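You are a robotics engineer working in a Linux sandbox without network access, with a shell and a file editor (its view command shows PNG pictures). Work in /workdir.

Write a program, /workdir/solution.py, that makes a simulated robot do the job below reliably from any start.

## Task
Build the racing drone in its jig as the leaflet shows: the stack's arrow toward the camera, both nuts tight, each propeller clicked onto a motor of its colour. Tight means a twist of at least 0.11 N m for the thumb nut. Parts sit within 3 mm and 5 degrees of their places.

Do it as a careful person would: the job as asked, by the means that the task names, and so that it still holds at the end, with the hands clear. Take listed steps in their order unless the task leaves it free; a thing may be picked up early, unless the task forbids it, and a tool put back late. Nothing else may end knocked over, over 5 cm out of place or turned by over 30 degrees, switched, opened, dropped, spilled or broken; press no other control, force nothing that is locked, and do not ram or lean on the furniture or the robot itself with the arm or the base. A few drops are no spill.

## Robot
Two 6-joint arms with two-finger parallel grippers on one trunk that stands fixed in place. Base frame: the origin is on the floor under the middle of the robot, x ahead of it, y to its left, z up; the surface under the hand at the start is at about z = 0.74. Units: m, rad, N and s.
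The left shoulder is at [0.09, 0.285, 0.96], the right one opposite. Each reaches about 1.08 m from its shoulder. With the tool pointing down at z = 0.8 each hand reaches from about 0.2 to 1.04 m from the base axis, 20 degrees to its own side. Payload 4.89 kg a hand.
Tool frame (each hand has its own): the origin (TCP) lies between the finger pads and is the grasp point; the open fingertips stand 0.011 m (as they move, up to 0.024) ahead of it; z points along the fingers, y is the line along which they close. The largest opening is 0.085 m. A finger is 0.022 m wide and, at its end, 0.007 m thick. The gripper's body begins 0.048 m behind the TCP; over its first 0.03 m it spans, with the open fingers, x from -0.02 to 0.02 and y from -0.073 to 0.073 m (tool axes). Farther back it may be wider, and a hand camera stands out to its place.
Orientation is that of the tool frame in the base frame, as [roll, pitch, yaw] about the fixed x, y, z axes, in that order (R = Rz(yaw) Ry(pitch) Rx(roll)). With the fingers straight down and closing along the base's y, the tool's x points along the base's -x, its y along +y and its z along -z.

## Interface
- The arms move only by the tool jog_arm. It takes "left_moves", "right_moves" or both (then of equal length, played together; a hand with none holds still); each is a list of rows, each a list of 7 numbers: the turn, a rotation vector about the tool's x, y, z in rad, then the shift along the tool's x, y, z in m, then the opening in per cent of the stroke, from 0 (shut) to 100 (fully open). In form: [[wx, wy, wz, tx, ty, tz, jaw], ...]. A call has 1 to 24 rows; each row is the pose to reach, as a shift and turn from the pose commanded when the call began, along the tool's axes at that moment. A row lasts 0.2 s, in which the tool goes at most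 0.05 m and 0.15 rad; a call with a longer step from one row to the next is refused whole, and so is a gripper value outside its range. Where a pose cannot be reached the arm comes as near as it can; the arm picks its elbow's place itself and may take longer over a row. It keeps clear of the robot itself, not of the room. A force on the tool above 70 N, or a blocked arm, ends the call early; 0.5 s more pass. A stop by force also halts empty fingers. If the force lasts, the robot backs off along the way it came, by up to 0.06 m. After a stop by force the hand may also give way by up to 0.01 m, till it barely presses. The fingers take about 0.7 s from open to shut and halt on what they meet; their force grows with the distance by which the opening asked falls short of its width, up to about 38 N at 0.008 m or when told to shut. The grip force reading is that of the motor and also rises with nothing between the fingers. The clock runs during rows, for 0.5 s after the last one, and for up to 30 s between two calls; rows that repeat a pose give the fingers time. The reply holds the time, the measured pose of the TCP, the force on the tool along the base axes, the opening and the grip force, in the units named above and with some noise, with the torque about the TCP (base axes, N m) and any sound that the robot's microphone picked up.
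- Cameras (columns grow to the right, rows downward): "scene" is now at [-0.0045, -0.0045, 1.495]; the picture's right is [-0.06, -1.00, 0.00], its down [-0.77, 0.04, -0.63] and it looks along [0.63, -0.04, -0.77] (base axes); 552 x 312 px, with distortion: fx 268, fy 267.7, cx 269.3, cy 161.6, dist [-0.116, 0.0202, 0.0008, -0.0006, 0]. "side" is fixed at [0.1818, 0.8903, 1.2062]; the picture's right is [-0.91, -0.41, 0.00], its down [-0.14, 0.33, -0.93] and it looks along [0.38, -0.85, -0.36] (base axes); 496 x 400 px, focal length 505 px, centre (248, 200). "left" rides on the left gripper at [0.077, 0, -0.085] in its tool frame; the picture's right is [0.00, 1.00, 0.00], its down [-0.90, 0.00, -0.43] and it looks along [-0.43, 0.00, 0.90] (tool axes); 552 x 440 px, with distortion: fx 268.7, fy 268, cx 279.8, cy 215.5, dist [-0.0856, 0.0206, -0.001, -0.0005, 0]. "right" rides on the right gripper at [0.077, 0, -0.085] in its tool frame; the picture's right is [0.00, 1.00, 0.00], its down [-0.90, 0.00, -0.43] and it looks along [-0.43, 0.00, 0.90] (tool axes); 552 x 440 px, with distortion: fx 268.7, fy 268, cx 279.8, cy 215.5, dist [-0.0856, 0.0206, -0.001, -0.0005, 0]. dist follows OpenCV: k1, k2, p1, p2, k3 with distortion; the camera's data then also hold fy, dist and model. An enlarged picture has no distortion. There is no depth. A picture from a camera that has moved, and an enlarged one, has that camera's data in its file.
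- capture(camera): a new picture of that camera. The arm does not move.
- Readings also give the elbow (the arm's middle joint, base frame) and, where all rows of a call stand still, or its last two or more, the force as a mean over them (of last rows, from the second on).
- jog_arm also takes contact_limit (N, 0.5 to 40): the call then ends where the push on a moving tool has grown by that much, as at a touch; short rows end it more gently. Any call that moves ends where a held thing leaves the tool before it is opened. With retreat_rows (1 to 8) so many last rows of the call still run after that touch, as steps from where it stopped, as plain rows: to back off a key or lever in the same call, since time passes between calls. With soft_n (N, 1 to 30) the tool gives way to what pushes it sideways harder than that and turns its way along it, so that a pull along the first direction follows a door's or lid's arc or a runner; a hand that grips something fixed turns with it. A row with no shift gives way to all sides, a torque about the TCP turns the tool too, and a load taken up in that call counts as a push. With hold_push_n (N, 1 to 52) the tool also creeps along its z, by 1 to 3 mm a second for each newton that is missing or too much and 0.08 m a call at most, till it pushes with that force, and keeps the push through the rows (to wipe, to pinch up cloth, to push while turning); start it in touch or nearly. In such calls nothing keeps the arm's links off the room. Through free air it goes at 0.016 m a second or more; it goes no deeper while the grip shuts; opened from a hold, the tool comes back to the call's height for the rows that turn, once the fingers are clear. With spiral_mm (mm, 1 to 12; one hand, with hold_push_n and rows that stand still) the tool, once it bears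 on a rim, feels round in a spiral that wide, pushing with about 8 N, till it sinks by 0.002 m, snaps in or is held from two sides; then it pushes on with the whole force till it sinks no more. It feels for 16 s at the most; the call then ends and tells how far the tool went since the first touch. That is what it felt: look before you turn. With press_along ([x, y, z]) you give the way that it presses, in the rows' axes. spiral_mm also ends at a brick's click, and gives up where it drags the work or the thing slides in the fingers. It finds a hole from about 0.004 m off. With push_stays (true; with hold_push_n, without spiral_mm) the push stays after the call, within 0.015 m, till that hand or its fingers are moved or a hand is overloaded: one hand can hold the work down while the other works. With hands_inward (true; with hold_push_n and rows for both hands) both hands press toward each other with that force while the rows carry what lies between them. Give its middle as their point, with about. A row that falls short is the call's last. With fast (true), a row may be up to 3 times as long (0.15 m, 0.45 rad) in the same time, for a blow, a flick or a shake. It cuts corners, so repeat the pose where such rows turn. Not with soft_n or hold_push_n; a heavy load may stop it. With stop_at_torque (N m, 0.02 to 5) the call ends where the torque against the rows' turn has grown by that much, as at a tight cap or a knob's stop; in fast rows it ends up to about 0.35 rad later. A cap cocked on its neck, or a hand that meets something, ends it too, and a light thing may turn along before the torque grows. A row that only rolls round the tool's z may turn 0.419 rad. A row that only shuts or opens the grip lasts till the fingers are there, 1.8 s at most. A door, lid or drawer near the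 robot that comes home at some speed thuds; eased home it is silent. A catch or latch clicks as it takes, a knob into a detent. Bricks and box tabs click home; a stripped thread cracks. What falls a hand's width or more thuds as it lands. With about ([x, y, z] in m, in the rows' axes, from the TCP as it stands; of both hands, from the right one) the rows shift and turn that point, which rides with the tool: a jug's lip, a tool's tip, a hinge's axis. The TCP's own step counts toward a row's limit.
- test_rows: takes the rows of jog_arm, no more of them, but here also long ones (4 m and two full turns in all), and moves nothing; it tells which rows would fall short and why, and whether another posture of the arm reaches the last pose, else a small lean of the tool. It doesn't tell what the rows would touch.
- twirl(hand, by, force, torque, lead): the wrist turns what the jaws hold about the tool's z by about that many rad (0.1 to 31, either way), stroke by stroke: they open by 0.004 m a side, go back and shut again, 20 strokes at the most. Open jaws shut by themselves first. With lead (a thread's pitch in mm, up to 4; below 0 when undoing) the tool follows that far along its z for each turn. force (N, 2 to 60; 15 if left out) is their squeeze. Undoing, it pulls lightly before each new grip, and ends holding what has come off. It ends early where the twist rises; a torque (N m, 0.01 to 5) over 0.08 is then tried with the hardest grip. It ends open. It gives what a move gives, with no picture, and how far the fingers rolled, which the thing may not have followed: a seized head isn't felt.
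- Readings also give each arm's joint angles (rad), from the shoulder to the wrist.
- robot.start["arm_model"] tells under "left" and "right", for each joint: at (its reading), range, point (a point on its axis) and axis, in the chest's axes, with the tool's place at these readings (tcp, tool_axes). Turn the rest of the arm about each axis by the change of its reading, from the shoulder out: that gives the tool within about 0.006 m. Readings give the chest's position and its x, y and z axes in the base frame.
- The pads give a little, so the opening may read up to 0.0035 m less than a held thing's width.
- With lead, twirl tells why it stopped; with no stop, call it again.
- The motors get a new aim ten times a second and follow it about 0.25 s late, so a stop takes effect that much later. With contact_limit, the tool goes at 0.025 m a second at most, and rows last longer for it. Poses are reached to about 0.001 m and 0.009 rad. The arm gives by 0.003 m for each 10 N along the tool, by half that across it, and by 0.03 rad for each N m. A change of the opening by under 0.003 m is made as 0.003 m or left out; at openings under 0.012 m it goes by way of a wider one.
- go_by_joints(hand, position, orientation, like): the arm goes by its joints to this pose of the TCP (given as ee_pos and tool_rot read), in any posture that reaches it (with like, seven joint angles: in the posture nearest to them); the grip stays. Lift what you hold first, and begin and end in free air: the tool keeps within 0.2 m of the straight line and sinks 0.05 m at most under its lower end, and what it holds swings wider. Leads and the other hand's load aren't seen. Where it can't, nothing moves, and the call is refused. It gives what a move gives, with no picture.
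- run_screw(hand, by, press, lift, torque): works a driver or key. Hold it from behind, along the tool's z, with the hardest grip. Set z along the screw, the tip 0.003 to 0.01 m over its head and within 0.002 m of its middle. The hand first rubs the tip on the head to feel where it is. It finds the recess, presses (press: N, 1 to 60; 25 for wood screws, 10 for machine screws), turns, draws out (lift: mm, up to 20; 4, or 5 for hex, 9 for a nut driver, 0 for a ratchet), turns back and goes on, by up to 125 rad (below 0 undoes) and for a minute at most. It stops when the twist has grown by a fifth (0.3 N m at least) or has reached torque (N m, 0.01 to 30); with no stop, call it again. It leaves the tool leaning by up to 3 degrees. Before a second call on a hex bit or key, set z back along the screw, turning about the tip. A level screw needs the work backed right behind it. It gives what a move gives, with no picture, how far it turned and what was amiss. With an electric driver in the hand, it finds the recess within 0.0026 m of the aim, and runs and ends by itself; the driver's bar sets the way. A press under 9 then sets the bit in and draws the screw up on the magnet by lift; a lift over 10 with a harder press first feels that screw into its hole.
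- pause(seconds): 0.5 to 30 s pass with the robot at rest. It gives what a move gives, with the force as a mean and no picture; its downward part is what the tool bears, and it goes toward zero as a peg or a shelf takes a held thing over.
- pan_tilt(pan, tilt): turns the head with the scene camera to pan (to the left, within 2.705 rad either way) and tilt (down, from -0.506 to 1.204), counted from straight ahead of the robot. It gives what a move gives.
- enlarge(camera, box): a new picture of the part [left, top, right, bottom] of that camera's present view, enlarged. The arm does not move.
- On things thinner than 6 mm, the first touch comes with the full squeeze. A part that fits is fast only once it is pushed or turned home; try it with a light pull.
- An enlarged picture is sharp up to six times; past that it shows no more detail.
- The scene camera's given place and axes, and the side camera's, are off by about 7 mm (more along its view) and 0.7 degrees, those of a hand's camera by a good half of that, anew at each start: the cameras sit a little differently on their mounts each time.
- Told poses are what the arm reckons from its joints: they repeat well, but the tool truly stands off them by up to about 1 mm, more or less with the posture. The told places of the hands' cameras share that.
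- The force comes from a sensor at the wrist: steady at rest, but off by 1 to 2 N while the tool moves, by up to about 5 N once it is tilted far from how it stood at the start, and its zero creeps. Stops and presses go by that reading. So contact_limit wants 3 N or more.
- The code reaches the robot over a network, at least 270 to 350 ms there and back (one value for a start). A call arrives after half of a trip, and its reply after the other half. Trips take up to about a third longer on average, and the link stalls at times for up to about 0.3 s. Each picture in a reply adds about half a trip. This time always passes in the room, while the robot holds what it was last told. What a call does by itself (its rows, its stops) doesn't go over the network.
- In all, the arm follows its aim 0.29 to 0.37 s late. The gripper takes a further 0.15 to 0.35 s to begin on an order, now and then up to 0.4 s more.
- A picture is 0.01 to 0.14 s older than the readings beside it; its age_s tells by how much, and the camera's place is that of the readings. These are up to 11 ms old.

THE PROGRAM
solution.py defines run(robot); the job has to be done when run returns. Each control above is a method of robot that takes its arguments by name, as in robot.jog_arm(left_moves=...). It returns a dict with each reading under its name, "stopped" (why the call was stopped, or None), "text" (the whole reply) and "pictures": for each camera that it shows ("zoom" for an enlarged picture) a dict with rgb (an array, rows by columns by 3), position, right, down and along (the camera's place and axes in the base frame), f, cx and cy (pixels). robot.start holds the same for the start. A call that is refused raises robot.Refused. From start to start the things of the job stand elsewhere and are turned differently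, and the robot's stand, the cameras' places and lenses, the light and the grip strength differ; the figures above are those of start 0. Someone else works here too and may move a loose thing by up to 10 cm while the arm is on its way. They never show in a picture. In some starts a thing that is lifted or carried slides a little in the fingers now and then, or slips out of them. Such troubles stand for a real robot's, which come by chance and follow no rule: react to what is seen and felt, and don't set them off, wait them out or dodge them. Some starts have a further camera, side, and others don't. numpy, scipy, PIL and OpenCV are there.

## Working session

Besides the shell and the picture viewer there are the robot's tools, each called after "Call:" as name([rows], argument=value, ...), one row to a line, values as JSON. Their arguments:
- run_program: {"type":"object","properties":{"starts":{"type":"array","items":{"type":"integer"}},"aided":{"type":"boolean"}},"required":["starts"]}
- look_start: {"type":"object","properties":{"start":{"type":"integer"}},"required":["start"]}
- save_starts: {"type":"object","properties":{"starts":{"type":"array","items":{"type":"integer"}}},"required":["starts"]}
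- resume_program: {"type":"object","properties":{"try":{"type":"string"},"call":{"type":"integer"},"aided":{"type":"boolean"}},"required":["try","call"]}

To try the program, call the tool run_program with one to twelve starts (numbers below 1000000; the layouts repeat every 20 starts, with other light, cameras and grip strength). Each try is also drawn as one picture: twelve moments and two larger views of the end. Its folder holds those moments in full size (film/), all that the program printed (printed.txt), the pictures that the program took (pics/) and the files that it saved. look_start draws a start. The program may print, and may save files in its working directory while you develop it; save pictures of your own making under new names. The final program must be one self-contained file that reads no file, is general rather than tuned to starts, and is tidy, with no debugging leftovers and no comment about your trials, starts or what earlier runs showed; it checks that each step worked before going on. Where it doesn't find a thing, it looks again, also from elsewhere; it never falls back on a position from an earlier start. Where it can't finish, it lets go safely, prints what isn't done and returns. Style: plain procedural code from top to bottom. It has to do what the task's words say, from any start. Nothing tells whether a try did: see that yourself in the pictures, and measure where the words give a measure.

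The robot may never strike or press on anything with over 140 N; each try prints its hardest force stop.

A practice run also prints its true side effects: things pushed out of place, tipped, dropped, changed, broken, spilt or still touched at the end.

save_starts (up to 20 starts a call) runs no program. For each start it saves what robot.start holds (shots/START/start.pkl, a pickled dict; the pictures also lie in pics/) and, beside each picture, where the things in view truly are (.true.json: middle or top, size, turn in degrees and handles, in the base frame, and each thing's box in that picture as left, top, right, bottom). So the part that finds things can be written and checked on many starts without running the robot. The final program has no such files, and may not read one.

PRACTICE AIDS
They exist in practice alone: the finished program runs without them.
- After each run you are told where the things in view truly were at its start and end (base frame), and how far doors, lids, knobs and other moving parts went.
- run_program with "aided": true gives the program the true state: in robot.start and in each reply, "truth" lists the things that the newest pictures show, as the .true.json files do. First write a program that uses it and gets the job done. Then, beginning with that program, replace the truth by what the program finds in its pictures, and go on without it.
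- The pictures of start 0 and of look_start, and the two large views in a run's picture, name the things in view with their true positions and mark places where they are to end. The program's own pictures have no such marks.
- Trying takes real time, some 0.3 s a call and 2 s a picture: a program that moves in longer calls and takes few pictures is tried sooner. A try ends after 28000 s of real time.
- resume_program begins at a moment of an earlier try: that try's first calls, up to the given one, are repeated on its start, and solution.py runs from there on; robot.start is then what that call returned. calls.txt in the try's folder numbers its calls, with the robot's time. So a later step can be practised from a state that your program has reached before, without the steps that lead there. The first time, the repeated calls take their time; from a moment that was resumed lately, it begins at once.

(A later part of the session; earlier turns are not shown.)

```bash
cd /workdir/dev; cat motion.py setup.py
```

```text
from vision import *
from scipy.spatial.distance import cdist
# ---------------------------------------------------------------- the hands

DOWN = turn(y=np.pi)
STROKE = 85.2 * MM
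WRIST_OFFSET = 0.134
WRIST_RANGE = 2.98
CAMERA_BOX = (40, 108, -27, 27, -135, -68)
JIG_THICKNESS = 12 * MM


def tool_pose(x, y, z, yaw):
    return flat(x, y, z, yaw) @ DOWN


def fingertip(opening):
    """How far the fingertips stand ahead of the TCP."""
    return (np.sqrt(57.5 ** 2 - (opening / MM / 2 - 5.6) ** 2) - 33.2) * MM


def hand_boxes(opening):
    """Boxes round the fingers, their links and the gripper's body, in mm of the tool frame."""
    half, tip = opening / MM / 2, fingertip(opening) / MM
    boxes = [(-40, 40, -62, 62, -230, -48)]
    for low, high, thick, wide in ((tip - 12, tip, 8, 11), (tip - 38, tip - 12, 14, 11), (-48, tip - 38, 32, 19)):
        boxes += [(-wide, wide, half, half + thick, low, high), (-wide, wide, -half - thick, -half, low, high)]
    return boxes


def hand_solids(opening):
    model = new_model()
    for box in hand_boxes(opening)[1:]:
        add_solid(model, rectangle(*box[:4]), *box[4:])
    return model["solids"]


def hand_points(opening):
    """Points that fill the hand and its camera, closer together toward the fingertips."""
    points = []
    for box in hand_boxes(opening) + [CAMERA_BOX]:
        step = 3.5 if box[5] > 0 else 9 if box[4] > -50 else 30
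        axes = [np.linspace(a, b, int((b - a) / step) + 2) for a, b in zip(box[::2], box[1::2])]
        points.append(np.stack(np.meshgrid(*axes), -1).reshape(-1, 3))
    return np.vstack(points) * MM


def clearance(points, obstacles):
    """At least how far the points are from the obstacles, which are (solids, pose) pairs."""
    least = 1.0
    for solids, place in obstacles:
        local = apply(inv(place), points)
        for planes in solids:
            least = min(least, (local @ planes[:, :3].T - planes[:, 3]).max(1).min())
    return least


def new_hand(robot, name):
    hand = {"robot": robot, "name": name, "side": 1 if name == "left" else -1, "jaw": 100.0, "fix": np.eye(4),
            "base": np.add(robot.start["arm_model"][name]["point"][0], robot.start["chest position"]),
            "held": None, "clicked": False, "slipped": False}
    take_readings(hand, robot.start)
    lens = make_view(robot.start["pictures"][name])
    hand.update(aim=hand["pose"], mount=inv(hand["pose"]) @ lens["told"], K=lens["K"], dist=lens["dist"],
                size=np.array(lens["rgb"].shape[1::-1]))
    return hand


def take_readings(hand, reply):
    name = hand["name"]
    hand["pose"] = shift(*reply[name + "_ee_pos"])
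    hand["pose"][:3, :3] = Rotation.from_euler("xyz", reply[name + "_tool_rot"]).as_matrix()
    hand["opening"], hand["force"] = reply[name + "_opening"], np.array(reply[name + "_ft_force"])
    hand["clicked"] |= "click" in reply.get("text", "")
    hand["slipped"] |= "left the tool" in (reply.get("stopped") or "")


def wrist_middle(hand, T):
    """The tool's yaw at which the wrist would be in the middle of its range."""
    x, y = T[:2, 3] - hand["base"][:2]
    return np.arctan2(y, x) + hand["side"] * np.arcsin(min(1, WRIST_OFFSET / np.hypot(x, y)))


def wrist_angle(hand, T):
    return wrap(yaw_of(T @ DOWN) - wrist_middle(hand, T))


def between(hand, A, B, step=0.045):
    """Poses on the way from A to B, a row apart, turning the way the wrist can."""
    ends = []
    for T in (A, B):
        yaw = wrist_middle(hand, T) + wrist_angle(hand, T)
        ends.append(np.r_[T[:3, 3], yaw, untwist(T @ DOWN @ turn(z=-yaw))[:3]])
    change = ends[1] - ends[0]
    n = int(max(np.linalg.norm(change[:3]) / step, np.linalg.norm(change[3:]) / 0.135)) + 1
    return [shift(*v[:3]) @ turn(*v[4:]) @ tool_pose(0, 0, 0, v[3]) for v in np.linspace(*ends, n + 1)[1:]]


def through(hand, goals, step=0.045):
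    return [T for A, B in zip([hand["aim"]] + goals, goals) for T in between(hand, A, B, step)]


def jog(hand, poses, **options):
    """Play the poses as rows. Returns why the hand did not get to the end, or None."""
    for first in range(0, len(poses), 24):
        batch = poses[first:first + 24]
        rows = [[*map(float, untwist(inv(hand["aim"]) @ T)), hand["jaw"]] for T in batch]
        reply = hand["robot"].jog_arm(**{hand["name"] + "_moves": rows}, **options)
        take_readings(hand, reply)
        if "spiral_mm" in options or "left the tool" in (reply["stopped"] or ""):
            hand["aim"] = hand["pose"]
            return reply["stopped"]
        if "hold_push_n" in options:
            batch = [at_height(T, hand["pose"][2, 3]) for T in batch]
        if reply["stopped"]:
            line = [T for A, B in zip([hand["aim"]] + batch, batch) for T in between(hand, A, B, 0.3 * MM)]
            hand["aim"] = min(line, key=lambda T: np.linalg.norm(untwist(inv(T) @ hand["pose"]) * (.1, .1, .1, 1, 1, 1)))
            return reply["stopped"]
        hand["aim"] = batch[-1]
        miss = untwist(inv(hand["aim"]) @ hand["pose"])
        turned_by, off_by = np.linalg.norm(miss[:3]), np.linalg.norm(miss[3:])
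        if turned_by > 0.03 or off_by > (2 + 0.3 * np.linalg.norm(hand["force"])) * MM:
            print("RESYNC", (miss * 1000).round(1), hand["force"])  # dev
            hand["aim"] = hand["pose"]
            if turned_by > 0.05 or off_by > 6 * MM:
                return "out of reach"
    return None


def go(hand, *goals, step=0.045, **options):
    return jog(hand, through(hand, list(goals), step), **options)


def set_opening(hand, opening):
    """The opening for the rows to come."""
    hand["jaw"] = float(np.clip(100 * (opening + 0.4 * MM) / STROKE, 0, 100)) if opening > 0 else 0.0


def grip(hand, opening):
    set_opening(hand, opening)
    return jog(hand, [hand["aim"]])


def table_level(world):
    return world["jig"][2, 3] - JIG_THICKNESS


def lying_parts(world):
    held = [hand["held"] for hand in world["hands"].values()]
    return [part for part in world["parts"] if part["T"] is not None and not any(part is other for other in held)]


def obstacles(world, but=None):
    """Everything on the bench as (solids, pose) pairs, the jig and the leaflet first."""
    return [(JIG["solids"], world["jig"]), (LEAFLET["solids"], world["leaflet"])] + [
        (part["model"]["solids"], part["T"]) for part in lying_parts(world) if part is not but]


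def leaflet_room(world, points):
    return clearance(points, [(LEAFLET["solids"], world["leaflet"])])


def moving_points(hand):
    """Points of the hand and of what it holds, in the tool's frame."""
    points = hand_points(max(hand["opening"], hand["jaw"] / 100 * STROKE))[::5]
    return np.vstack([points, outline(hand["held"], hand["in hand"])]) if hand["held"] else points


def cruising_height(world, hand):
    """The TCP's height at which the fingers and what they hold pass over everything on the bench."""
    return world["jig"][2, 3] + 0.06 + max(fingertip(0), moving_points(hand)[:, 2].max())


def passing_heights(world, hand, poses):
    """The heights at which the hand can pass these poses: with a load, no higher than the things near it demand."""
    if not hand["held"]:
        return np.full(len(poses), cruising_height(world, hand))
    tops = np.vstack([outline(part, part["T"]) for part in lying_parts(world)])
    heights = []
    for T in poses:
        body = apply(at_height(T, 0), moving_points(hand))
        needed = np.where(cdist(body[:, :2], tops[:, :2]) < 0.028, tops[:, 2] + 0.012, table_level(world) + 0.03)
        heights.append((np.maximum(needed.max(1), table_level(world) + 0.03) - body[:, 2]).max())
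    return np.array(heights)


def route(world, hand, goal, back):
    """Poses up to a safe height, across (by way of a line this much nearer to the robot) and down to the goal."""
    step = 0.025 if hand["held"] else 0.04
    ends = [at_height(T, 0) for T in (hand["aim"], goal)]
    line = max(T[0, 3] for T in ends) - back
    stops = [ends[0], *(shift(x=min(0, line - T[0, 3])) @ T for T in ends), ends[1]]
    level = stops[:1] + [T for A, B in zip(stops, stops[1:]) if not np.allclose(A, B) for T in between(hand, A, B, step)]
    heights = passing_heights(world, hand, level)
    heights[0] = max(heights[0], hand["aim"][2, 3])
    heights[-1] = max(heights[-1], goal[2, 3])
    rows = np.arange(len(level))
    across = [at_height(T, (heights - 0.025 * np.abs(rows - k)).max()) for k, T in enumerate(level)]
    up = between(hand, hand["aim"], across[0], step) if across[0][2, 3] > hand["aim"][2, 3] + 0.1 * MM else []
    down = between(hand, across[-1], goal, step) if across[-1][2, 3] > goal[2, 3] + 0.1 * MM else []
    return up + across[1:] + down or [goal]


def travel(world, hand, goal):
    """Go to the goal over the things on the bench, drawing back from the leaflet where need be."""
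    routes = []
    for back in (0, 0.05, 0.1, 0.16, 0.24):
        poses = route(world, hand, goal, back)
        room = leaflet_room(world, np.vstack([apply(T, moving_points(hand)) for T in poses]))
        routes.append((min(room, 0.015) - 0.01 * back, poses))
        if room > 0.015:
            break
    return jog(hand, max(routes, key=lambda item: item[0])[1])


def rise(world, hand):
    """Draw the hand back along its fingers, then lift it to where it can travel."""
    clear = hand["aim"] @ shift(z=-0.015)
    height = max(clear[2, 3], passing_heights(world, hand, [clear])[0])
    return jog(hand, between(hand, hand["aim"], clear, 0.008) + between(hand, clear, at_height(clear, height), 0.025))


def park(world, hand):
    goal = tool_pose(0.45, hand["side"] * 0.6, world["jig"][2, 3] + 0.25, 0)
    if hand["held"]:
        goal = tool_pose(*apply(world["jig"], (0, hand["side"] * 0.42, 0)), 0)
        goal = at_height(goal, passing_heights(world, hand, [goal])[0])
    if np.linalg.norm(hand["aim"][:3, 3] - goal[:3, 3]) > 0.02:
        travel(world, hand, goal)


def use(world, name):
    """This hand, with the other one out of its way."""
    for other, hand in world["hands"].items():
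        if other != name:
            park(world, hand)
    return world["hands"][name]


def look(world, hand, points=None, margin=8 * MM):
    """A view from the hand's camera: all of it, or enlarged round these points."""
    if points is None:
        picture = hand["robot"].capture(camera=hand["name"])["pictures"][hand["name"]]
    else:
        lens = {"T": hand["pose"] @ hand["mount"] @ hand["fix"], "K": hand["K"], "dist": hand["dist"]}
        pixels = np.clip(project(lens, np.vstack([points + d for d in np.vstack([np.eye(3), -np.eye(3)]) * margin])), 0, hand["size"])
        size = hand["size"] * np.clip((np.ptp(pixels, axis=0) / hand["size"]).max(), 1 / 5, 1)
        corner = np.clip((pixels.min(0) + pixels.max(0) - size) / 2, 0, hand["size"] - size)
        picture = hand["robot"].enlarge(camera=hand["name"], box=[*map(float, corner), *map(float, corner + size)])["pictures"]["zoom"]
    view = make_view(picture, hand["fix"])
    view["tool"] = view["told"] @ inv(hand["mount"])
    view["blockers"] = [(hand_solids(hand["opening"]), view["tool"]), (LEAFLET["solids"], world["leaflet"])]
    return view
from motion import *
from scipy.optimize import least_squares
# ---------------------------------------------------------------- getting to know the bench

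TABLE_HEIGHT = 0.74
JIG_YAWS = np.radians(np.arange(-42, 43, 6))


class Unfinished(Exception):
    """The job can't go on."""


def around(point, reach):
    return point[0] - reach, point[0] + reach, point[1] - reach, point[1] + reach


def find_bench(world, robot):
    """The rough places of the jig and the leaflet, from the head's camera."""
    picture = robot.start["pictures"]["scene"]
    for pan in (0, 0.35, -0.35, None):
        view = make_view(picture)
        jigs = find(JIG, view, TABLE_HEIGHT + JIG_THICKNESS, (0.25, 0.9, -0.45, 0.45), JIG_YAWS, 6 * MM)
        if jigs and jigs[0][0] > 0.7:
            world["jig"] = at_height(jigs[0][1], TABLE_HEIGHT + JIG_THICKNESS)
            starts = turned(jigs[0][1] @ shift(0.2, 0, -JIG_THICKNESS), np.radians(np.arange(-9, 10, 3)))
            T = search(LEAFLET, starts, [view], 0.15, 5 * MM)[0]
            T, share = refine(LEAFLET, T, [view], (1e-3, 1e-3, 0.1, 0.01, 0.01, 0.002))
            if share > 0.5:
                world["leaflet"] = at_height(T, TABLE_HEIGHT)
                return
        if pan is not None:
            robot.pan_tilt(pan=pan, tilt=0.85)
            picture = robot.capture(camera="scene")["pictures"]["scene"]
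    raise Unfinished("the jig and its leaflet were not found")


def calibrate(world, hand):
    """Look at the jig from several sides to learn how the hand's camera really sits. Returns the views."""
    rough, views, poses = world["jig"], [], []
    set_opening(hand, 0)
    for yaw, lean in ((1.3, 0), (-2.5, 0), (-0.5, 0.4), (0.4, 0), (-1.5, 0)):
        goal = (shift(*world["jig"][:3, 3]) @ turn(x=-hand["side"] * lean)
                @ tool_pose(0, 0, 0.125, hand["side"] * yaw) @ shift(x=-0.015))
        travel(world, hand, goal)
        view = look(world, hand)
        for score, T in find(JIG, view, rough[2, 3], around(rough[:3, 3], 0.06), JIG_YAWS, 4 * MM)[:1]:
            T, share = refine(JIG, T, [view], (0.03, 0.03, 0.03, 0.01, 0.01, 0.01), (5, 3, 2, 1.4, 1, 0.8))
            print("jig", hand["name"], round(score, 2), round(share, 2), untwist(T).round(4))  # dev
            if share > 0.55:
                views.append(view)
                poses.append(T)
                world["jig"] = flat(*T[:2, 3], rough[2, 3], yaw_of(T))
        if len(views) == 3:
            break
    else:
        raise Unfinished("the jig could not be measured")
    corners = np.array([(0.1 * sx, 0.1 * sy, 0) for sx, sy in CORNERS])

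    def misfit(v):
        pixels = [project({**view, "T": view["told"] @ twist(v[:6])}, apply(flat(*v[6:]), corners))
                  - project(view, apply(T, corners)) for view, T in zip(views, poses)]
        return np.r_[np.ravel(pixels) / 0.3, v[:3] / 0.01, v[3:6] / 0.004, (v[8] - TABLE_HEIGHT - JIG_THICKNESS) / MM]

    fit = least_squares(misfit, np.r_[np.zeros(6), world["jig"][:3, 3], yaw_of(world["jig"])], x_scale=MM)
    hand["fix"], world["jig"] = twist(fit.x[:6]), flat(*fit.x[6:])
    print("fix", (fit.x * 1000).round(2), "rms", fit.fun[:-7].std().round(2))  # dev
    for view in views:
        view["T"] = view["told"] @ hand["fix"]
    return views


def sweep(world, hand, places):
    """Wide views from above these places, given in the jig's frame for the left hand and mirrored for the right."""
    views = []
    set_opening(hand, 0)
    for x, y in places:
        travel(world, hand, tool_pose(*apply(world["jig"], (x, hand["side"] * y, 0.23)), 0))
        views.append(look(world, hand))
    return views


COUNTS = {"red arm": 2, "blue arm": 2, "mid plate": 1, "stack": 1, "camera": 1, "top plate": 1, "nut": 2,
          "red propeller": 2, "blue propeller": 2}
SWEEP = [(0.13, 0.27), (-0.1, 0.27), (-0.1, 0.05), (0.1, 0.05), (0.15, 0.42), (-0.05, 0.42)]
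STAND_HEIGHTS = {"mid plate": 9 * MM, "top plate": 12 * MM, "red propeller": 16 * MM, "blue propeller": 16 * MM}


def seen_area(world, view, level):
    """The part of the bench that a wide view shows at this level."""
    width, height = view["rgb"].shape[1::-1]
    seen = on_plane(view, [(0, 0), (width, 0), (0, 0.7 * height), (width, 0.7 * height)], level)
    low, high = np.clip([seen.min(0), seen.max(0)], world["jig"][:3, 3] - 0.65, world["jig"][:3, 3] + 0.65)
    return low[0], high[0], low[1], high[1]


def distinct(part, poses, apart):
    """The poses without those that have their core near that of an earlier one."""
    kept = []
    for T in poses:
        if all(np.linalg.norm(core_of(part, T) - core_of(part, other)) > apart for other in kept):
            kept.append(T)
    return kept


def survey(world):
    """Measure both hands' cameras, then list all the loose parts."""
    views = []
    for name in ("right", "left"):
        hand = use(world, name)
        views += calibrate(world, hand) + sweep(world, hand, SWEEP[:2])
    world["leaflet"], _ = refine(LEAFLET, world["leaflet"], views, (1e-3, 1e-3, 0.03, 0.015, 0.015, 1e-3), (10, 6, 3, 2))
    world["parts"].append({"kind": "bottom plate", "sort": "base", "model": BOTTOM, "T": world["jig"], "placed": True})
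    for kind, count in COUNTS.items():
        level = table_level(world) + STAND_HEIGHTS.get(kind, 0)
        found = [item for view in views for item in find(MODELS[kind], view, level, seen_area(world, view, level))]
        poses = [at_height(T, level) for score, T in sorted(found, key=lambda item: -item[0]) if score > 0.55]
        poses = distinct(new_part(kind, None), poses, 0.016)[:count]
        print("seen", kind, [T[:2, 3].round(3).tolist() for T in poses], sorted(round(float(s), 2) for s, _ in found)[-5:])  # dev
        world["parts"] += [new_part(kind, T) for T in poses + [None] * (count - len(poses))]
        if kind in STAND_HEIGHTS:
            world["stands"] += [apply(T, MODELS[kind]["edges"][::3, :3]) for T in poses]
```

```bash
cd /workdir/dev; cat seek.py; echo ------; cat job_old.py; echo -----; cat wrap.py build.py
```

```text
from setup import *
# ---------------------------------------------------------------- finding a loose part again

SURE_SCORE = 0.78


def watch_pose(world, hand, target, yaw, aside=0.0):
    """An upright tool pose, with this yaw if it can be had, from which the target shows in front of the fingers."""
    for change in (0, 0.4, -0.4, 0.9, -0.9, np.pi):
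        for back in (0.03, 0.015, 0):
            T = tool_pose(*target[:2], cruising_height(world, hand), yaw + change) @ shift(-back, aside)
            if abs(wrist_angle(hand, T)) < WRIST_RANGE and leaflet_room(world, apply(T, hand_points(0.07))) > 0.01:
                return T
    return tool_pose(target[0] - 0.04, target[1] + aside, cruising_height(world, hand) + 0.03, 0)


def look_twice(world, hand, target, yaw, points=None):
    """Two views of the target, from places a little to either side."""
    views = []
    for aside in (0.03, -0.03):
        travel(world, hand, watch_pose(world, hand, target, yaw, aside))
        views.append(look(world, hand, points, 15 * MM))
    return views


def solid_blockers(world, part):
    """What may hide a loose part: the jig and all that is built in it."""
    return obstacles(world)[:1] + [(other["model"]["solids"], other["T"]) for other in world["parts"]
                                   if other["placed"] and other is not part]


def track(world, part, view):
    """Update the pose of a part that still lies as it did; returns whether it does."""
    T, share = measure(part["model"], turned(part["T"], (0, -0.04, 0.04)), [view], 5 * MM,
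                       (2e-3, 2e-3, 0.05, 0.005, 0.005, 0.1 * MM), solid_blockers(world, part))
    score = np.sqrt(share * colour_score(part["model"], T, view))
    print("track", part["kind"], round(score, 2), round(share, 2), untwist(T).round(4))  # dev
    if score > SURE_SCORE:
        part["T"] = T
    return score > SURE_SCORE


def hunches(world, part, views, area, rises):
    """Rough poses at which the part's colours show in all the views, best first, without those of its twin."""
    twins = [core_of(other, other["T"]) for other in lying_parts(world)
             if other["kind"] == part["kind"] and other is not part and other["sure"]]
    found = []
    for height in rises:
        for T in candidates(part["model"], views[0], table_level(world) + height, area, least=0.3):
            pixel = project(views[0], core_of(part, T))
            scale = views[0]["K"][0, 0] / np.linalg.norm(core_of(part, T) - views[0]["T"][:3, 3])
            if all(np.linalg.norm(project(views[0], twin) - pixel) > 12 * MM * scale for twin in twins):
                found.append((np.mean([colour_score(part["model"], T, view) for view in views]), T))
    return distinct(part, [T for _, T in sorted(found, key=lambda item: -item[0])], 0.014)


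def pose_score(part, T, share, views):
    """How sure a fit is. Of a part that has fallen over, only the main colour counts."""
    model = part["model"] if tilt_of(T) < 0.6 else {"spots": part["model"]["spots"][:1]}
    return np.sqrt(share * np.mean([colour_score(model, T, view) for view in views])) - 0.03 * (tilt_of(T) > 0.6)


def fit_freely(world, part, hunch, views):
    """Try every way in which the part may lie near this rough pose; returns (score, pose) pairs."""
    model, blockers, fits = part["model"], solid_blockers(world, part), []
    to_core, eye = shift(*np.multiply(part["core"], -MM)), views[0]["T"][:3, 3]
    slack = (0.1, 0.1, 0.1, 0.005, 0.005, 0.005)
    yaws = YAWS[::2] if part["sort"] in ("camera", "nut", "stack") else np.arange(-0.4, 0.41, 0.05)
    for lie in lies_of(part):
        starts = [flat(*core_of(part, hunch), yaw_of(hunch) + yaw) @ lie @ to_core for yaw in yaws]
        for T in search(model, starts, views[:1], 8 * MM, 1.6 * MM, blockers, keep=2):
            centre = core_of(part, T)
            starts = [shift(*centre + (eye - centre) * rise / (eye - centre)[2]) @ turn(roll, pitch) @ shift(*-centre) @ T
                      for rise in np.arange(-9, 10, 3) * MM for roll in (0, -0.16, 0.16) for pitch in (0, -0.16, 0.16)]
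            fits += [refine(model, S, views, slack, blockers=blockers)
                     for S in search(model, starts, views, 3 * MM, 1.5 * MM, blockers, keep=2)]
    best = [refine(model, T, views, slack, blockers=blockers) for T, _ in sorted(fits, key=lambda fit: -fit[1])[:3]]
    return [(pose_score(part, T, share, views), T) for T, share in best]


def locate(world, part, views, target):
    """Update the part's pose from two views of the target's surroundings; returns whether it shows there."""
    fits = []
    for hunch in hunches(world, part, views, around(target, 0.09), np.arange(0, 0.06, 0.008))[:3]:
        fits += fit_freely(world, part, hunch, views)
        if max(score for score, _ in fits) > 0.86:
            break
    score, T = max(fits, key=lambda fit: fit[0], default=(0, None))
    print("locate", part["kind"], sorted(round(float(s), 2) for s, _ in fits)[-4:], T is None or untwist(T).round(4))  # dev
    if score < 0.7:
        return False
    if part["sort"] == "nut" and tilt_of(T) < 0.2 or tilt_of(T) < 0.03:
        T = flat(*T[:3, 3], yaw_of(T))
    if abs(T[2, 3] - table_level(world)) < 1.5 * MM and tilt_of(T) < 0.03:
        T = at_height(T, table_level(world))
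    part["T"], part["sure"] = T, True
    return True


def middle_of(part):
    points = outline(part, part["T"])
    return (points.min(0) + points.max(0)) / 2


def seek(world, part, names):
    """Look for a part that is not where it was: first round that place, then over the whole bench."""
    places = [(name, place) for place in SWEEP for name in names]
    if part["T"] is not None:
        x, y, _ = apply(inv(world["jig"]), middle_of(part))
        name = max(names, key=lambda name: world["hands"][name]["side"] * y)
        side = world["hands"][name]["side"]
        near = [(name, (min(x + dx, 0.15), side * y + dy)) for dx, dy in ((0, 0), (0.1, 0.06), (-0.07, -0.06))]
        places = near + sorted(places, key=lambda item: item[0] != name)
    tried = []
    for name, place in places:
        hand = use(world, name)
        view = sweep(world, hand, [place])[0]
        for T in hunches(world, part, [view], seen_area(world, view, table_level(world)), (0.003, 0.018))[:3]:
            target = middle_of({**part, "T": T})
            if colour_score(part["model"], T, view) > 0.5 and sum(np.linalg.norm(target - old) < 0.03 for old in tried) < 2:
                yaw = 1.5 * hand["side"] * any(np.linalg.norm(target - old) < 0.03 for old in tried)
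                tried.append(target)
                if locate(world, part, look_twice(world, hand, target, yaw), target):
                    return
    raise Unfinished(f"the {part['kind']} was not found")
------
from setup import *
# ---------------------------------------------------------------- picking a part up

# In mm of each part's frame. width: between the fingers; tip: height of the fingertips; spots: where along x it can be
# taken; turns: the hand's yaws on it, the better first; copies: how many yaws of it fit its seat; entry: how far above its
# seat it meets its pins; holes: what has to line up; sight: where in the tool frame its seat can be seen past it.
HANDLING = {
    "arm": dict(width=12, tip=1.2, spots=(94, 88, 80), turns=(0, 180), copies=1, entry=12.1, holes=((16, 0), (35, 0)), sight=(55, 28)),
    "mid plate": dict(width=58, tip=-3.5, spots=(0, -5, 5), turns=(0, 180), copies=1, entry=40.1, holes=((-40, 0), (40, 0)), sight=(60, 58)),
    "stack": dict(width=39, tip=1.5, spots=(0, -4, 4), turns=(0, 180), copies=1, entry=16.1, holes=((-15, -15), (15, 15)), sight=(55, 10)),
    "camera": dict(width=22, tip=13, spots=(-3,), turns=(0, 180), copies=1, entry=11.1, holes=((-9, -11), (9, 11)), sight=(50, 10)),
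    "top plate": dict(width=44, tip=-3, spots=(0, -10, 10), turns=(0, 180), copies=2, entry=11.2, holes=((-40, 0), (40, 0)), sight=(60, 50)),
    "nut": dict(width=17.6, tip=4, spots=(0,), turns=range(0, 360, 30), copies=6, entry=8.8, holes=((0, 0),), sight=(35, 10)),
    "propeller": dict(width=15, tip=1.5, spots=(0,), turns=(0, 180), copies=2, entry=8, holes=((0, 0),), sight=(35, 28)),
}


def handling(part):
    return HANDLING[part["kind"].removeprefix("red ").removeprefix("blue ")]


def obstacles(world, but=None):
    """Everything on the bench as (solids, pose) pairs."""
    held = [hand["held"] for hand in world["hands"].values()]
    return [(JIG["solids"], world["jig"]), (LEAFLET["solids"], world["leaflet"])] + [
        (part["model"]["solids"], part["T"]) for part in world["parts"]
        if part["T"] is not None and not any(part is other for other in held + [but])]


def nearby(things, T, reach=0.3):
    return [(solids, place) for solids, place in things
            if solids is LEAFLET["solids"] or np.linalg.norm(place[:2, 3] - T[:2, 3]) < reach]


def seats(part, seat):
    return turned(seat, np.arange(handling(part)["copies"]) * 2 * np.pi / handling(part)["copies"])


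def seat_cost(world, hand, part, tool):
    """How awkward it is to let go of the part at this tool pose."""
    if abs(wrist_angle(hand, tool)) > WRIST_RANGE:
        return np.inf
    room = clearance(apply(tool, hand_points((handling(part)["width"] + 5) * MM)), nearby(obstacles(world, part), tool, 0.15))
    return 0.3 * abs(wrist_angle(hand, tool)) + 8 * ramp(room, 2 * MM, -2 * MM)


def plan_grasps(world, part, seat, names):
    """Ways to take the part so that it can be set on its seat, as (cost, hand's name, tool in the part's frame, gap)."""
    how, plans = handling(part), []
    things = nearby(obstacles(world, part), part["T"])
    for spot in how["spots"]:
        for yaw in how["turns"]:
            grasp = tool_pose(spot * MM, 0, how["tip"] * MM + fingertip(how["width"] * MM), np.radians(yaw))
            tool = part["T"] @ grasp
            rooms = [(min(clearance(apply(tool, hand_points(how["width"] * MM + 2 * gap)), things), gap), gap)
                     for gap in (5 * MM, 3.5 * MM, 2 * MM)]
            room, gap = max(rooms)
            for name in names:
                hand = world["hands"][name]
                if abs(wrist_angle(hand, tool)) < WRIST_RANGE:
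                    cost = (min(seat_cost(world, hand, part, T @ grasp) for T in seats(part, seat))
                            + 6 * ramp(room, 3 * MM, 0) + 10 * ramp(room, 0, -8 * MM) + 0.1 * abs(wrist_angle(hand, tool))
                            + 0.3 * how["spots"].index(spot) + 1.5 * ("arm" in part["kind"] and yaw != 0)
                            + 15 * max(0, 0.05 - hand["side"] * (tool[1, 3] - seat[1, 3])))
                    plans.append((cost, name, grasp, gap))
    return sorted((plan for plan in plans if plan[0] < np.inf), key=lambda plan: plan[0])


def watch_pose(world, hand, part, tool):
    """An upright tool pose with about this yaw from which the part shows in front of the fingers."""
    x, y, _ = middle(part["kind"], part["T"])
    pose = tool_pose(x, y, cruising_height(world, hand), yaw_of(tool @ DOWN))
    for back in (0.03, 0.015, 0):
        T = pose @ shift(x=-back)
        if (abs(wrist_angle(hand, T)) < WRIST_RANGE
                and clearance(apply(T, hand_points(0.06)), [(LEAFLET["solids"], world["leaflet"])]) > 0.01):
            return T
    return tool_pose(x - 0.03, y, pose[2, 3] + 0.03, 0)


def polish(world, part, T, view):
    """The exact pose of a loose part that shows near T, and its score. It may lie aslant or on top of something."""
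    model, blockers = part["model"], obstacles(world, part)[:1]
    T, share = measure(model, [T], view, 2 * MM, (2e-3, 2e-3, 0.05, 0.005, 0.005, 0.3 * MM), blockers)
    if part["kind"] == "mid plate" or share < 0.6:
        eye = view["T"][:3, 3]
        starts = [shift(*(eye - T[:3, 3]) * rise / (eye[2] - T[2, 3])) @ T @ turn(z=yaw) @ turn(roll, pitch)
                  for rise in (0, -7 * MM, 7 * MM) for yaw in (0, -0.05, 0.05)
                  for roll in (0, -0.17, 0.17) for pitch in (0, -0.12, 0.12)]
        aslant, better = measure(model, starts, view, 6 * MM, (0.1, 0.1, 0.05, 0.005, 0.005, 0.005), blockers)
        aslant, better, _ = refine(model, aslant, [view], (0.1, 0.1, 0.05, 0.005, 0.005, 0.005), blockers=blockers)
        if better > share + 0.03:
            T, share = aslant, better
    return T, np.sqrt(share * colour_score(model, T, view))


def spot_part(world, part, view):
    """Update a loose part's pose from this view; returns whether it shows there."""
    twins = [other for other in world["parts"] if other is not part and other["kind"] == part["kind"] and other["T"] is not None]
    found = [T for score, T in sightings(world, part["kind"], [view]) if score > 0.4
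             and all(np.linalg.norm(middle(part["kind"], T)[:2] - middle(part["kind"], twin["T"])[:2]) > 0.016 for twin in twins)]
    fits = [polish(world, part, T, view) for T in found[:2]]
    T, score = max(fits, key=lambda fit: fit[1], default=(None, 0))
    print("spot", part["kind"], round(score, 2), None if T is None else untwist(T).round(4))  # dev
    if score < 0.68:
        return False
    if part["T"] is not None:
        T = min(seats(part, T), key=lambda S: abs(wrap(yaw_of(S) - yaw_of(part["T"]))))
        if part["kind"] == "nut":
            T = T @ turn(z=yaw_of(part["T"]) - yaw_of(T))
    part["T"] = T
    return True


def seek(world, part, names):
    """Look for a part that is not where it was: first round that place, then over the whole bench."""
    places = [(name, place) for place in SWEEP for name in names]
    if part["T"] is not None:
        x, y, _ = apply(inv(world["jig"]), middle(part["kind"], part["T"]))
        name = min(names, key=lambda name: -world["hands"][name]["side"] * y)
        side = world["hands"][name]["side"]
        places = [(name, (min(x + dx, 0.15), side * y)) for dx in (0, 0.09, -0.07)] + sorted(places, key=lambda item: item[0] != name)
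    for name, place in places:
        if spot_part(world, part, sweep(world, use(world, name), [place])[0]):
            return
    raise Unfinished(f"the {part['kind']} was not found")


def outline(part, T):
    return apply(T, part["model"]["edges"][::3, :3])


def measure_in_hand(world, hand, view):
    """Update how the held part sits in the fingers; returns its pose, or None if it does not show there."""
    part = hand["held"]
    tip = shift(z=fingertip(hand["opening"]))
    starts = [view["tool"] @ tip @ twist((0, pitch, 0, 0, 0, sink)) @ inv(tip) @ hand["in hand"]
              for pitch in (0, -0.08, 0.08, -0.18, 0.18) for sink in (0, -2 * MM, 2 * MM)]
    T, share = measure(part["model"], starts, view, 5 * MM, (0.02, 0.05, 0.02, 0.003, 0.002, 0.001))
    print("in hand", round(share, 2), (untwist(inv(hand["in hand"]) @ inv(view["tool"]) @ T) * 1000).round(1), "open", hand["opening"])  # dev
    if share < 0.35:
        return None
    hand["in hand"] = inv(view["tool"]) @ T
    return T


def holds(hand):
    return abs(hand["opening"] / MM + 1.5 - handling(hand["held"])["width"]) < 4.5
< truncated lines 275-316 >
..."""
    for attempt in range(6):
        if part["T"] is None:
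            seek(world, part, names)
        plans = plan_grasps(world, part, seat, names)
        if not plans:
            break
        _, name, grasp, _ = plans[attempt // 2 % len(plans)]
        hand, expected = use(world, name), middle(part["kind"], part["T"])
        set_opening(hand, (handling(part)["width"] + 10) * MM)
        travel(world, hand, watch_pose(world, hand, part, part["T"] @ grasp))
        if not spot_part(world, part, look(world, hand)):
            seek(world, part, names)
            continue
        plans = plan_grasps(world, part, seat, [name])
        if not plans or np.linalg.norm(middle(part["kind"], part["T"]) - expected) > 0.02:
            continue
        cost, _, grasp, gap = plans[attempt // 2 % len(plans)]
        print("take", name, "cost", round(cost, 1), "gap", gap, untwist(grasp @ DOWN).round(3))  # dev
        taken = take(world, hand, part, grasp, gap)
        rise(world, hand)
        if taken and holds(hand):
            return hand
        hand["held"] = None
    raise Unfinished(f"the {part['kind']} could not be picked up")


# ---------------------------------------------------------------- setting it on its seat

def holes(part):
    return np.array([(x, y, 0) for x, y in handling(part)["holes"]]) * MM


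def measure_anchors(world, anchors, view, blockers):
    """Measure the parts that a seat belongs to, each from where the one before it turned out to be."""
    moved = np.eye(4)
    for anchor in anchors:
        first = anchor is anchors[0]
        swings = (0, -0.015, 0.015, -0.03, 0.03) if "arm" in anchor["kind"] else (0,)
        T, share = measure(anchor["model"], turned(moved @ anchor["T"], swings), view, (3 if first else 0.8) * MM,
                           (2e-3, 2e-3, 0.01, 0.002, 0.002, 0.5 * MM) if first else (1e-3, 1e-3, 3e-3, 5e-4, 5e-4, 1e-4),
                           [thing for thing in obstacles(world, anchor) if thing[0] is not JIG["solids"]] + blockers)
        print("anchor", anchor["kind"], round(share, 2), (untwist(inv(anchor["T"]) @ T) * 1000).round(1))  # dev
        if share < 0.3 and first:
            return False
        T = T if share >= 0.3 else moved @ anchor["T"]
        T = flat(*T[:3, 3], yaw_of(T))
        moved, anchor["T"] = T @ inv(anchor["T"]), T
    return True


def sight_seat(world, hand, anchors, offset):
    """Bring the held part beside its seat and measure both. Returns the seat, or None if the part is gone."""
    part = hand["held"]
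    for x, y in np.multiply(handling(part)["sight"], [(1, 1), (1, -1), (1.3, 1.3), (1.3, -1.3)]) * MM:
        seat = min(seats(part, anchors[-1]["T"] @ offset), key=lambda T: seat_cost(world, hand, part, T @ inv(hand["in hand"])))
        tool = seat @ inv(hand["in hand"])
        centre = apply(seat, holes(part).mean(0))
        goal = at_height(shift(*centre - tool[:3, 3]) @ tool @ shift(-x, -y), cruising_height(world, hand))
        if (abs(wrist_angle(hand, goal)) > WRIST_RANGE + 0.05
                or clearance(apply(goal, hand_points(hand["opening"])), [(LEAFLET["solids"], world["leaflet"])]) < 0.01):
            continue
        travel(world, hand, goal)
        if not holds(hand):
            return None
        pins = np.vstack([apply(seat @ shift(z=z * MM), holes(part)) for z in (0, handling(part)["entry"])])
        view = look(world, hand, pins, 30 * MM)
        before = anchors[-1]["T"]
        if measure_anchors(world, anchors, view, [(part["model"]["solids"], view["tool"] @ hand["in hand"])]):
            return anchors[-1]["T"] @ inv(before) @ seat
    raise Unfinished(f"the seat of the {part['kind']} was not seen")


def line_up(world, hand, seat):
    """Hold the part just above its pins with its holes over them. Returns its height above the seat, or None if it is gone."""
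    part = hand["held"]
    wanted = seat @ shift(z=(handling(part)["entry"] + 3) * MM)
    travel(world, hand, wanted @ shift(z=6 * MM) @ inv(hand["in hand"]))
    goal = wanted @ inv(hand["in hand"])
    for attempt in range(6):
        if attempt == 0:
            go(hand, goal, step=4 * MM, contact_limit=4)
        else:
            go(hand, shift(z=6 * MM) @ goal, goal, step=4 * MM)
        T = measure_in_hand(world, hand, look(world, hand, outline(part, hand["pose"] @ hand["in hand"]))) if holds(hand) else None
        if T is None:
            return None
        if len(holes(part)) == 1:
            wanted = wanted @ turn(z=wrap(yaw_of(T) - yaw_of(wanted)))
        miss = apply(T, holes(part)) - apply(wanted, holes(part))
        print("miss", (miss * 1000).round(2).tolist(), "tilt", round(tilt_of(T), 3))  # dev
        if np.linalg.norm(miss[:, :2], axis=1).max() < (0.4 + 0.1 * attempt) * MM and tilt_of(T) < 0.02 + 0.005 * attempt:
            break
        goal = wanted @ inv(T) @ hand["aim"]
    return apply(T, holes(part))[:, 2].mean() - seat[2, 3]


def lower(hand, height, entry):
    """Feel the part down its pins, giving way to side forces. Returns how far above its seat it came to rest."""
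    floor, unloaded = hand["pose"][2, 3] - height, hand["force"]
    for limit in (5, 8, 12):
        z = hand["aim"][2, 3] - (hand["pose"][2, 3] - floor)
        levels = [level for level in (entry - 3 * MM, 3 * MM, -0.7 * MM) if z + level < hand["aim"][2, 3]]
        stops = [hand["aim"]] + [at_height(hand["aim"], z + level) for level in levels]
        poses = [T for A, B, level in zip(stops, stops[1:], levels) for T in between(hand, A, B, (5 if level == 3 * MM else 1.5) * MM)]
        jog(hand, poses or stops, contact_limit=limit)
        height, push = hand["pose"][2, 3] - floor, hand["force"] - unloaded
        print("lowered to", round(height * 1000, 1), push.round(1), "open", hand["opening"])  # dev
        if height < 0.8 * MM or height > entry - 0.7 * MM or not holds(hand):
            break
        go(hand, shift(*push[:2] * 0.15 * MM, 0.5 * MM) @ hand["aim"])
    return height


def set_down(world, hand, anchors, offset):
    """Put the held part on its seat; the hand stays there and keeps hold. Returns False if the part is lost on the way."""
    part = hand["held"]
    entry = handling(part)["entry"] * MM
    for _ in range(4):
        seat = sight_seat(world, hand, anchors, offset)
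        height = None if seat is None else line_up(world, hand, seat)
        if height is None:
            return False
        height = lower(hand, height, entry)
        if not holds(hand):
            return False
        if height < (entry - 0.7 * MM if part["kind"] == "nut" or "propeller" in part["kind"] else 2 * MM):
            return True
        rise(world, hand)
    raise Unfinished(f"the {part['kind']} does not go onto its seat")


def is_seated(world, hand, part, anchors, offset):
    """Look whether the part sits on its seat."""
    travel(world, hand, watch_pose(world, hand, part, hand["aim"]))
    view = look(world, hand, outline(part, part["T"]), 25 * MM)
    seat = min(seats(part, anchors[-1]["T"] @ offset), key=lambda T: abs(wrap(yaw_of(T) - yaw_of(part["T"]))))
    blockers = [thing for thing in obstacles(world, part) if thing[0] is not JIG["solids"]]
    starts = [seat @ twist((0, 0, yaw, 0, 0, z)) for z in (0, 3 * MM) for yaw in (0, -0.025, 0.025)]
    T, share = measure(part["model"], starts, view, 3 * MM, (0.03, 0.03, 0.03, 0.003, 0.003, 0.002), blockers)
    off = middle(part["kind"], T) - middle(part["kind"], seat)
    print("seated?", part["kind"], round(share, 2), (off * 1000).round(1), untwist(inv(seat) @ T)[:3].round(3))  # dev
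    if share < 0.35:
        return False
    part["T"] = T
    askew = max(tilt_of(T), abs(wrap(yaw_of(T) - yaw_of(seat))) if len(holes(part)) > 1 else 0)
    return np.linalg.norm(off[:2]) < 2.5 * MM and abs(off[2]) < 2 * MM and askew < 0.07


def tighten(world, hand):
    """Run the nut down its stud until it is tight."""
    part = hand["held"]
    for _ in range(3):
        reply = hand["robot"].twirl(hand=hand["name"], by=31, force=15, torque=0.16, lead=0.8)
        take_readings(hand, reply)
        hand["aim"] = hand["pose"]
        print("twirl", hand["pose"][:3, 3], [l for l in reply["text"].split("\n") if not l.startswith(("right", "left", "chest", "head"))], hand["force"])  # dev
        if "torque" in reply["text"] or "twist" in reply["text"]:
            break
    let_go(world, hand)
    return True


def click_on(world, hand):
    """Press the propeller's hub with the shut fingertips until it clicks."""
    part = hand["held"]
    clicked = "click" in hand["text"]
    part["T"] = hand["pose"] @ hand["in hand"]
    hand["held"] = None
    grip(hand, (handling(part)["width"] + 6) * MM)
    top = tool_pose(*apply(part["T"], (0, 0, 10 * MM + fingertip(0))), yaw_of(hand["aim"] @ DOWN))
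    go(hand, shift(z=4 * MM) @ top, step=8 * MM)
    grip(hand, 0)
    go(hand, shift(z=-2 * MM) @ top, step=1.5 * MM, contact_limit=4)
    for force in (20, 35, 50):
        print("press", hand["pose"][:3, 3], hand["force"], clicked)  # dev
        clicked = clicked or "click" in hand["text"]
        if clicked:
            break
        take_readings(hand, hand["robot"].jog_arm(**{hand["name"] + "_moves": [[0, 0, 0, 0, 0, 0, 0]] * 4}, hold_push_n=force))
        hand["aim"] = hand["pose"]
    clicked = clicked or "click" in hand["text"]
    print("pressed", hand["pose"][:3, 3], hand["force"], clicked)  # dev
    rise(world, hand)
    return clicked


def clear_seat(world, part, seat):
    """If a loose part lies where this one is to go, the other hand picks that up early."""
    points = outline(part, seat)
    for other in world["parts"]:
        if other["kind"] == "mid plate" and other is not part and not other["placed"] and other["T"] is not None:
            if not world["hands"]["right"]["held"] and clearance(points, [(other["model"]["solids"], other["T"])]) < 0.012:
                pick(world, other, world["bottom"]["T"] @ shift(z=8.9 * MM), ["right"])


def fit(world, kind, anchors, offset):
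    """One step of the leaflet: a part of this kind goes to this offset from the last of the anchors."""
    seat = anchors[-1]["T"] @ offset
    loose = [part for part in world["parts"] if part["kind"] == kind and not part["placed"]]
    names = [name for name, hand in world["hands"].items() if not hand["held"]]
    part = min(loose, key=lambda part: 50 if part["T"] is None else min([plan[0] for plan in plan_grasps(world, part, seat, names)] + [40]))
    clear_seat(world, part, seat)
    for _ in range(5):
        holding = [name for name, hand in world["hands"].items() if hand["held"] is part]
        free = [name for name, hand in world["hands"].items() if not hand["held"]]
        hand = use(world, holding[0]) if holding else pick(world, part, seat, free)
        if not set_down(world, hand, anchors, offset):
            print("LOST", kind, hand["pose"][:3, 3], hand["opening"])  # dev
            let_go(world, hand)
            continue
        fast = True
        if kind == "nut":
            fast = tighten(world, hand)
        elif "propeller" in kind:
            fast = click_on(world, hand)
        else:
            let_go(world, hand)
        if is_seated(world, hand, part, anchors, offset) and fast:
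            part["placed"] = True
            print("done:", kind)
            return part
    raise Unfinished(f"the {kind} does not stay on its seat")


def build(world):
    bottom = world["bottom"]
    arms = [fit(world, colour + " arm", [bottom], flat(0, 0, 2.9 * MM, np.radians(yaw)))
            for colour, yaw in (("blue", -135), ("red", -45), ("blue", 45), ("red", 135))]
    mid = fit(world, "mid plate", [bottom], shift(z=8.9 * MM))
    fit(world, "stack", [mid], shift(z=2.8 * MM))
    fit(world, "camera", [mid], shift(-58 * MM, 0, 2.8 * MM))
    top = fit(world, "top plate", [mid, bottom], shift(z=37.8 * MM))
    for x in (-40, 40):
        fit(world, "nut", [top, bottom], shift(x * MM, 0, 40.2 * MM))
    for arm in arms:
        fit(world, arm["kind"].replace("arm", "propeller"), [arm], shift(128 * MM, 0, 25.1 * MM))


def run(robot):
    world = {"hands": {name: new_hand(robot, name) for name in ("left", "right")}}
    try:
        find_bench(world, robot)
        survey(world)
        build(world)
    except Unfinished as reason:
        print("Not finished:", reason)
        return
    for hand in world["hands"].values():
        park(world, hand)
-----


# ---- development wrapper
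import pickle as _pickle, time as _time, traceback as _tb
np.set_printoptions(precision=4, suppress=True, linewidth=200)
_LOG = []
class _Proxy:
    def __init__(s, r):
        s.r = r; s.start = r.start; s.Refused = r.Refused; s.t = r.start["t"]; s.n = 0
        _LOG.append(("start", {}, r.start))
    def __getattr__(s, name):
        if name.startswith("__"): raise AttributeError(name)
        def call(**kw):
            rep = getattr(s.r, name)(**kw); s.n += 1
            _LOG.append((name, kw, rep)); s.t = rep.get("t", s.t)
            if rep.get("stopped") or any(k in rep.get("text", "").lower() for k in ("sound", "click", "thud", "short")) and name != "test_rows":
                _print(f"   [{s.n}] {name} stopped={rep.get('stopped')} |", [l for l in rep["text"].split("\n") if not l.startswith(("left", "right", "chest", "head", "t:"))])
            return rep
        return call
_print = print
_P = [None]
def print(*a, **k): _print(f"[{_P[0].n} {_P[0].t:.0f}s]", *a, **k)
_run = run
def run(robot):
    _P[0] = _Proxy(robot); t = _time.time()
    try: _run(_P[0])
    except Exception: _print(_tb.format_exc())
    finally:
        for _, _, rep in _LOG:
            for p in (rep.get("pictures") or {}).values():
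                p["rgb"] = cv2.imencode(".png", p["rgb"])[1]
        _pickle.dump(_LOG, open("log.pkl", "wb"))
        _print("real", round(_time.time() - t), "from", _time.strftime("%H:%M:%S", _time.gmtime(t)), "cpu", round(_time.process_time()), "sim", _P[0].t, "calls", _P[0].n)
import sys,re
def build(files,dev=True,out='/workdir/solution.py',extra=''):
    src=''
    for f in files:
        t=open('/workdir/dev/'+f+'.py').read()
        t=re.sub(r'^from (geo|parts|vision|motion|setup|seek|pick|job) import \*\n','\n\n',t,flags=re.M)
        t=t.replace('from scipy.optimize import least_squares\n','').replace('from scipy.spatial.distance import cdist\n','')
        src+=t
    src=src.replace('from scipy.spatial.transform','from scipy.optimize import least_squares\nfrom scipy.spatial.distance import cdist\nfrom scipy.spatial.transform',1)
    if dev: src+=open('/workdir/dev/wrap.py').read()+extra
    else: src=''.join(l for l in src.splitlines(True) if not l.rstrip().endswith('# dev'))
    compile(src,'s','exec'); open(out,'w').write(src)
if __name__=='__main__':
    build(['geo','parts','vision','motion','setup','seek','pick','job'],'final' not in sys.argv,extra=''.join(open('/workdir/dev/'+a).read() for a in sys.argv[1:] if a!='final'))
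```

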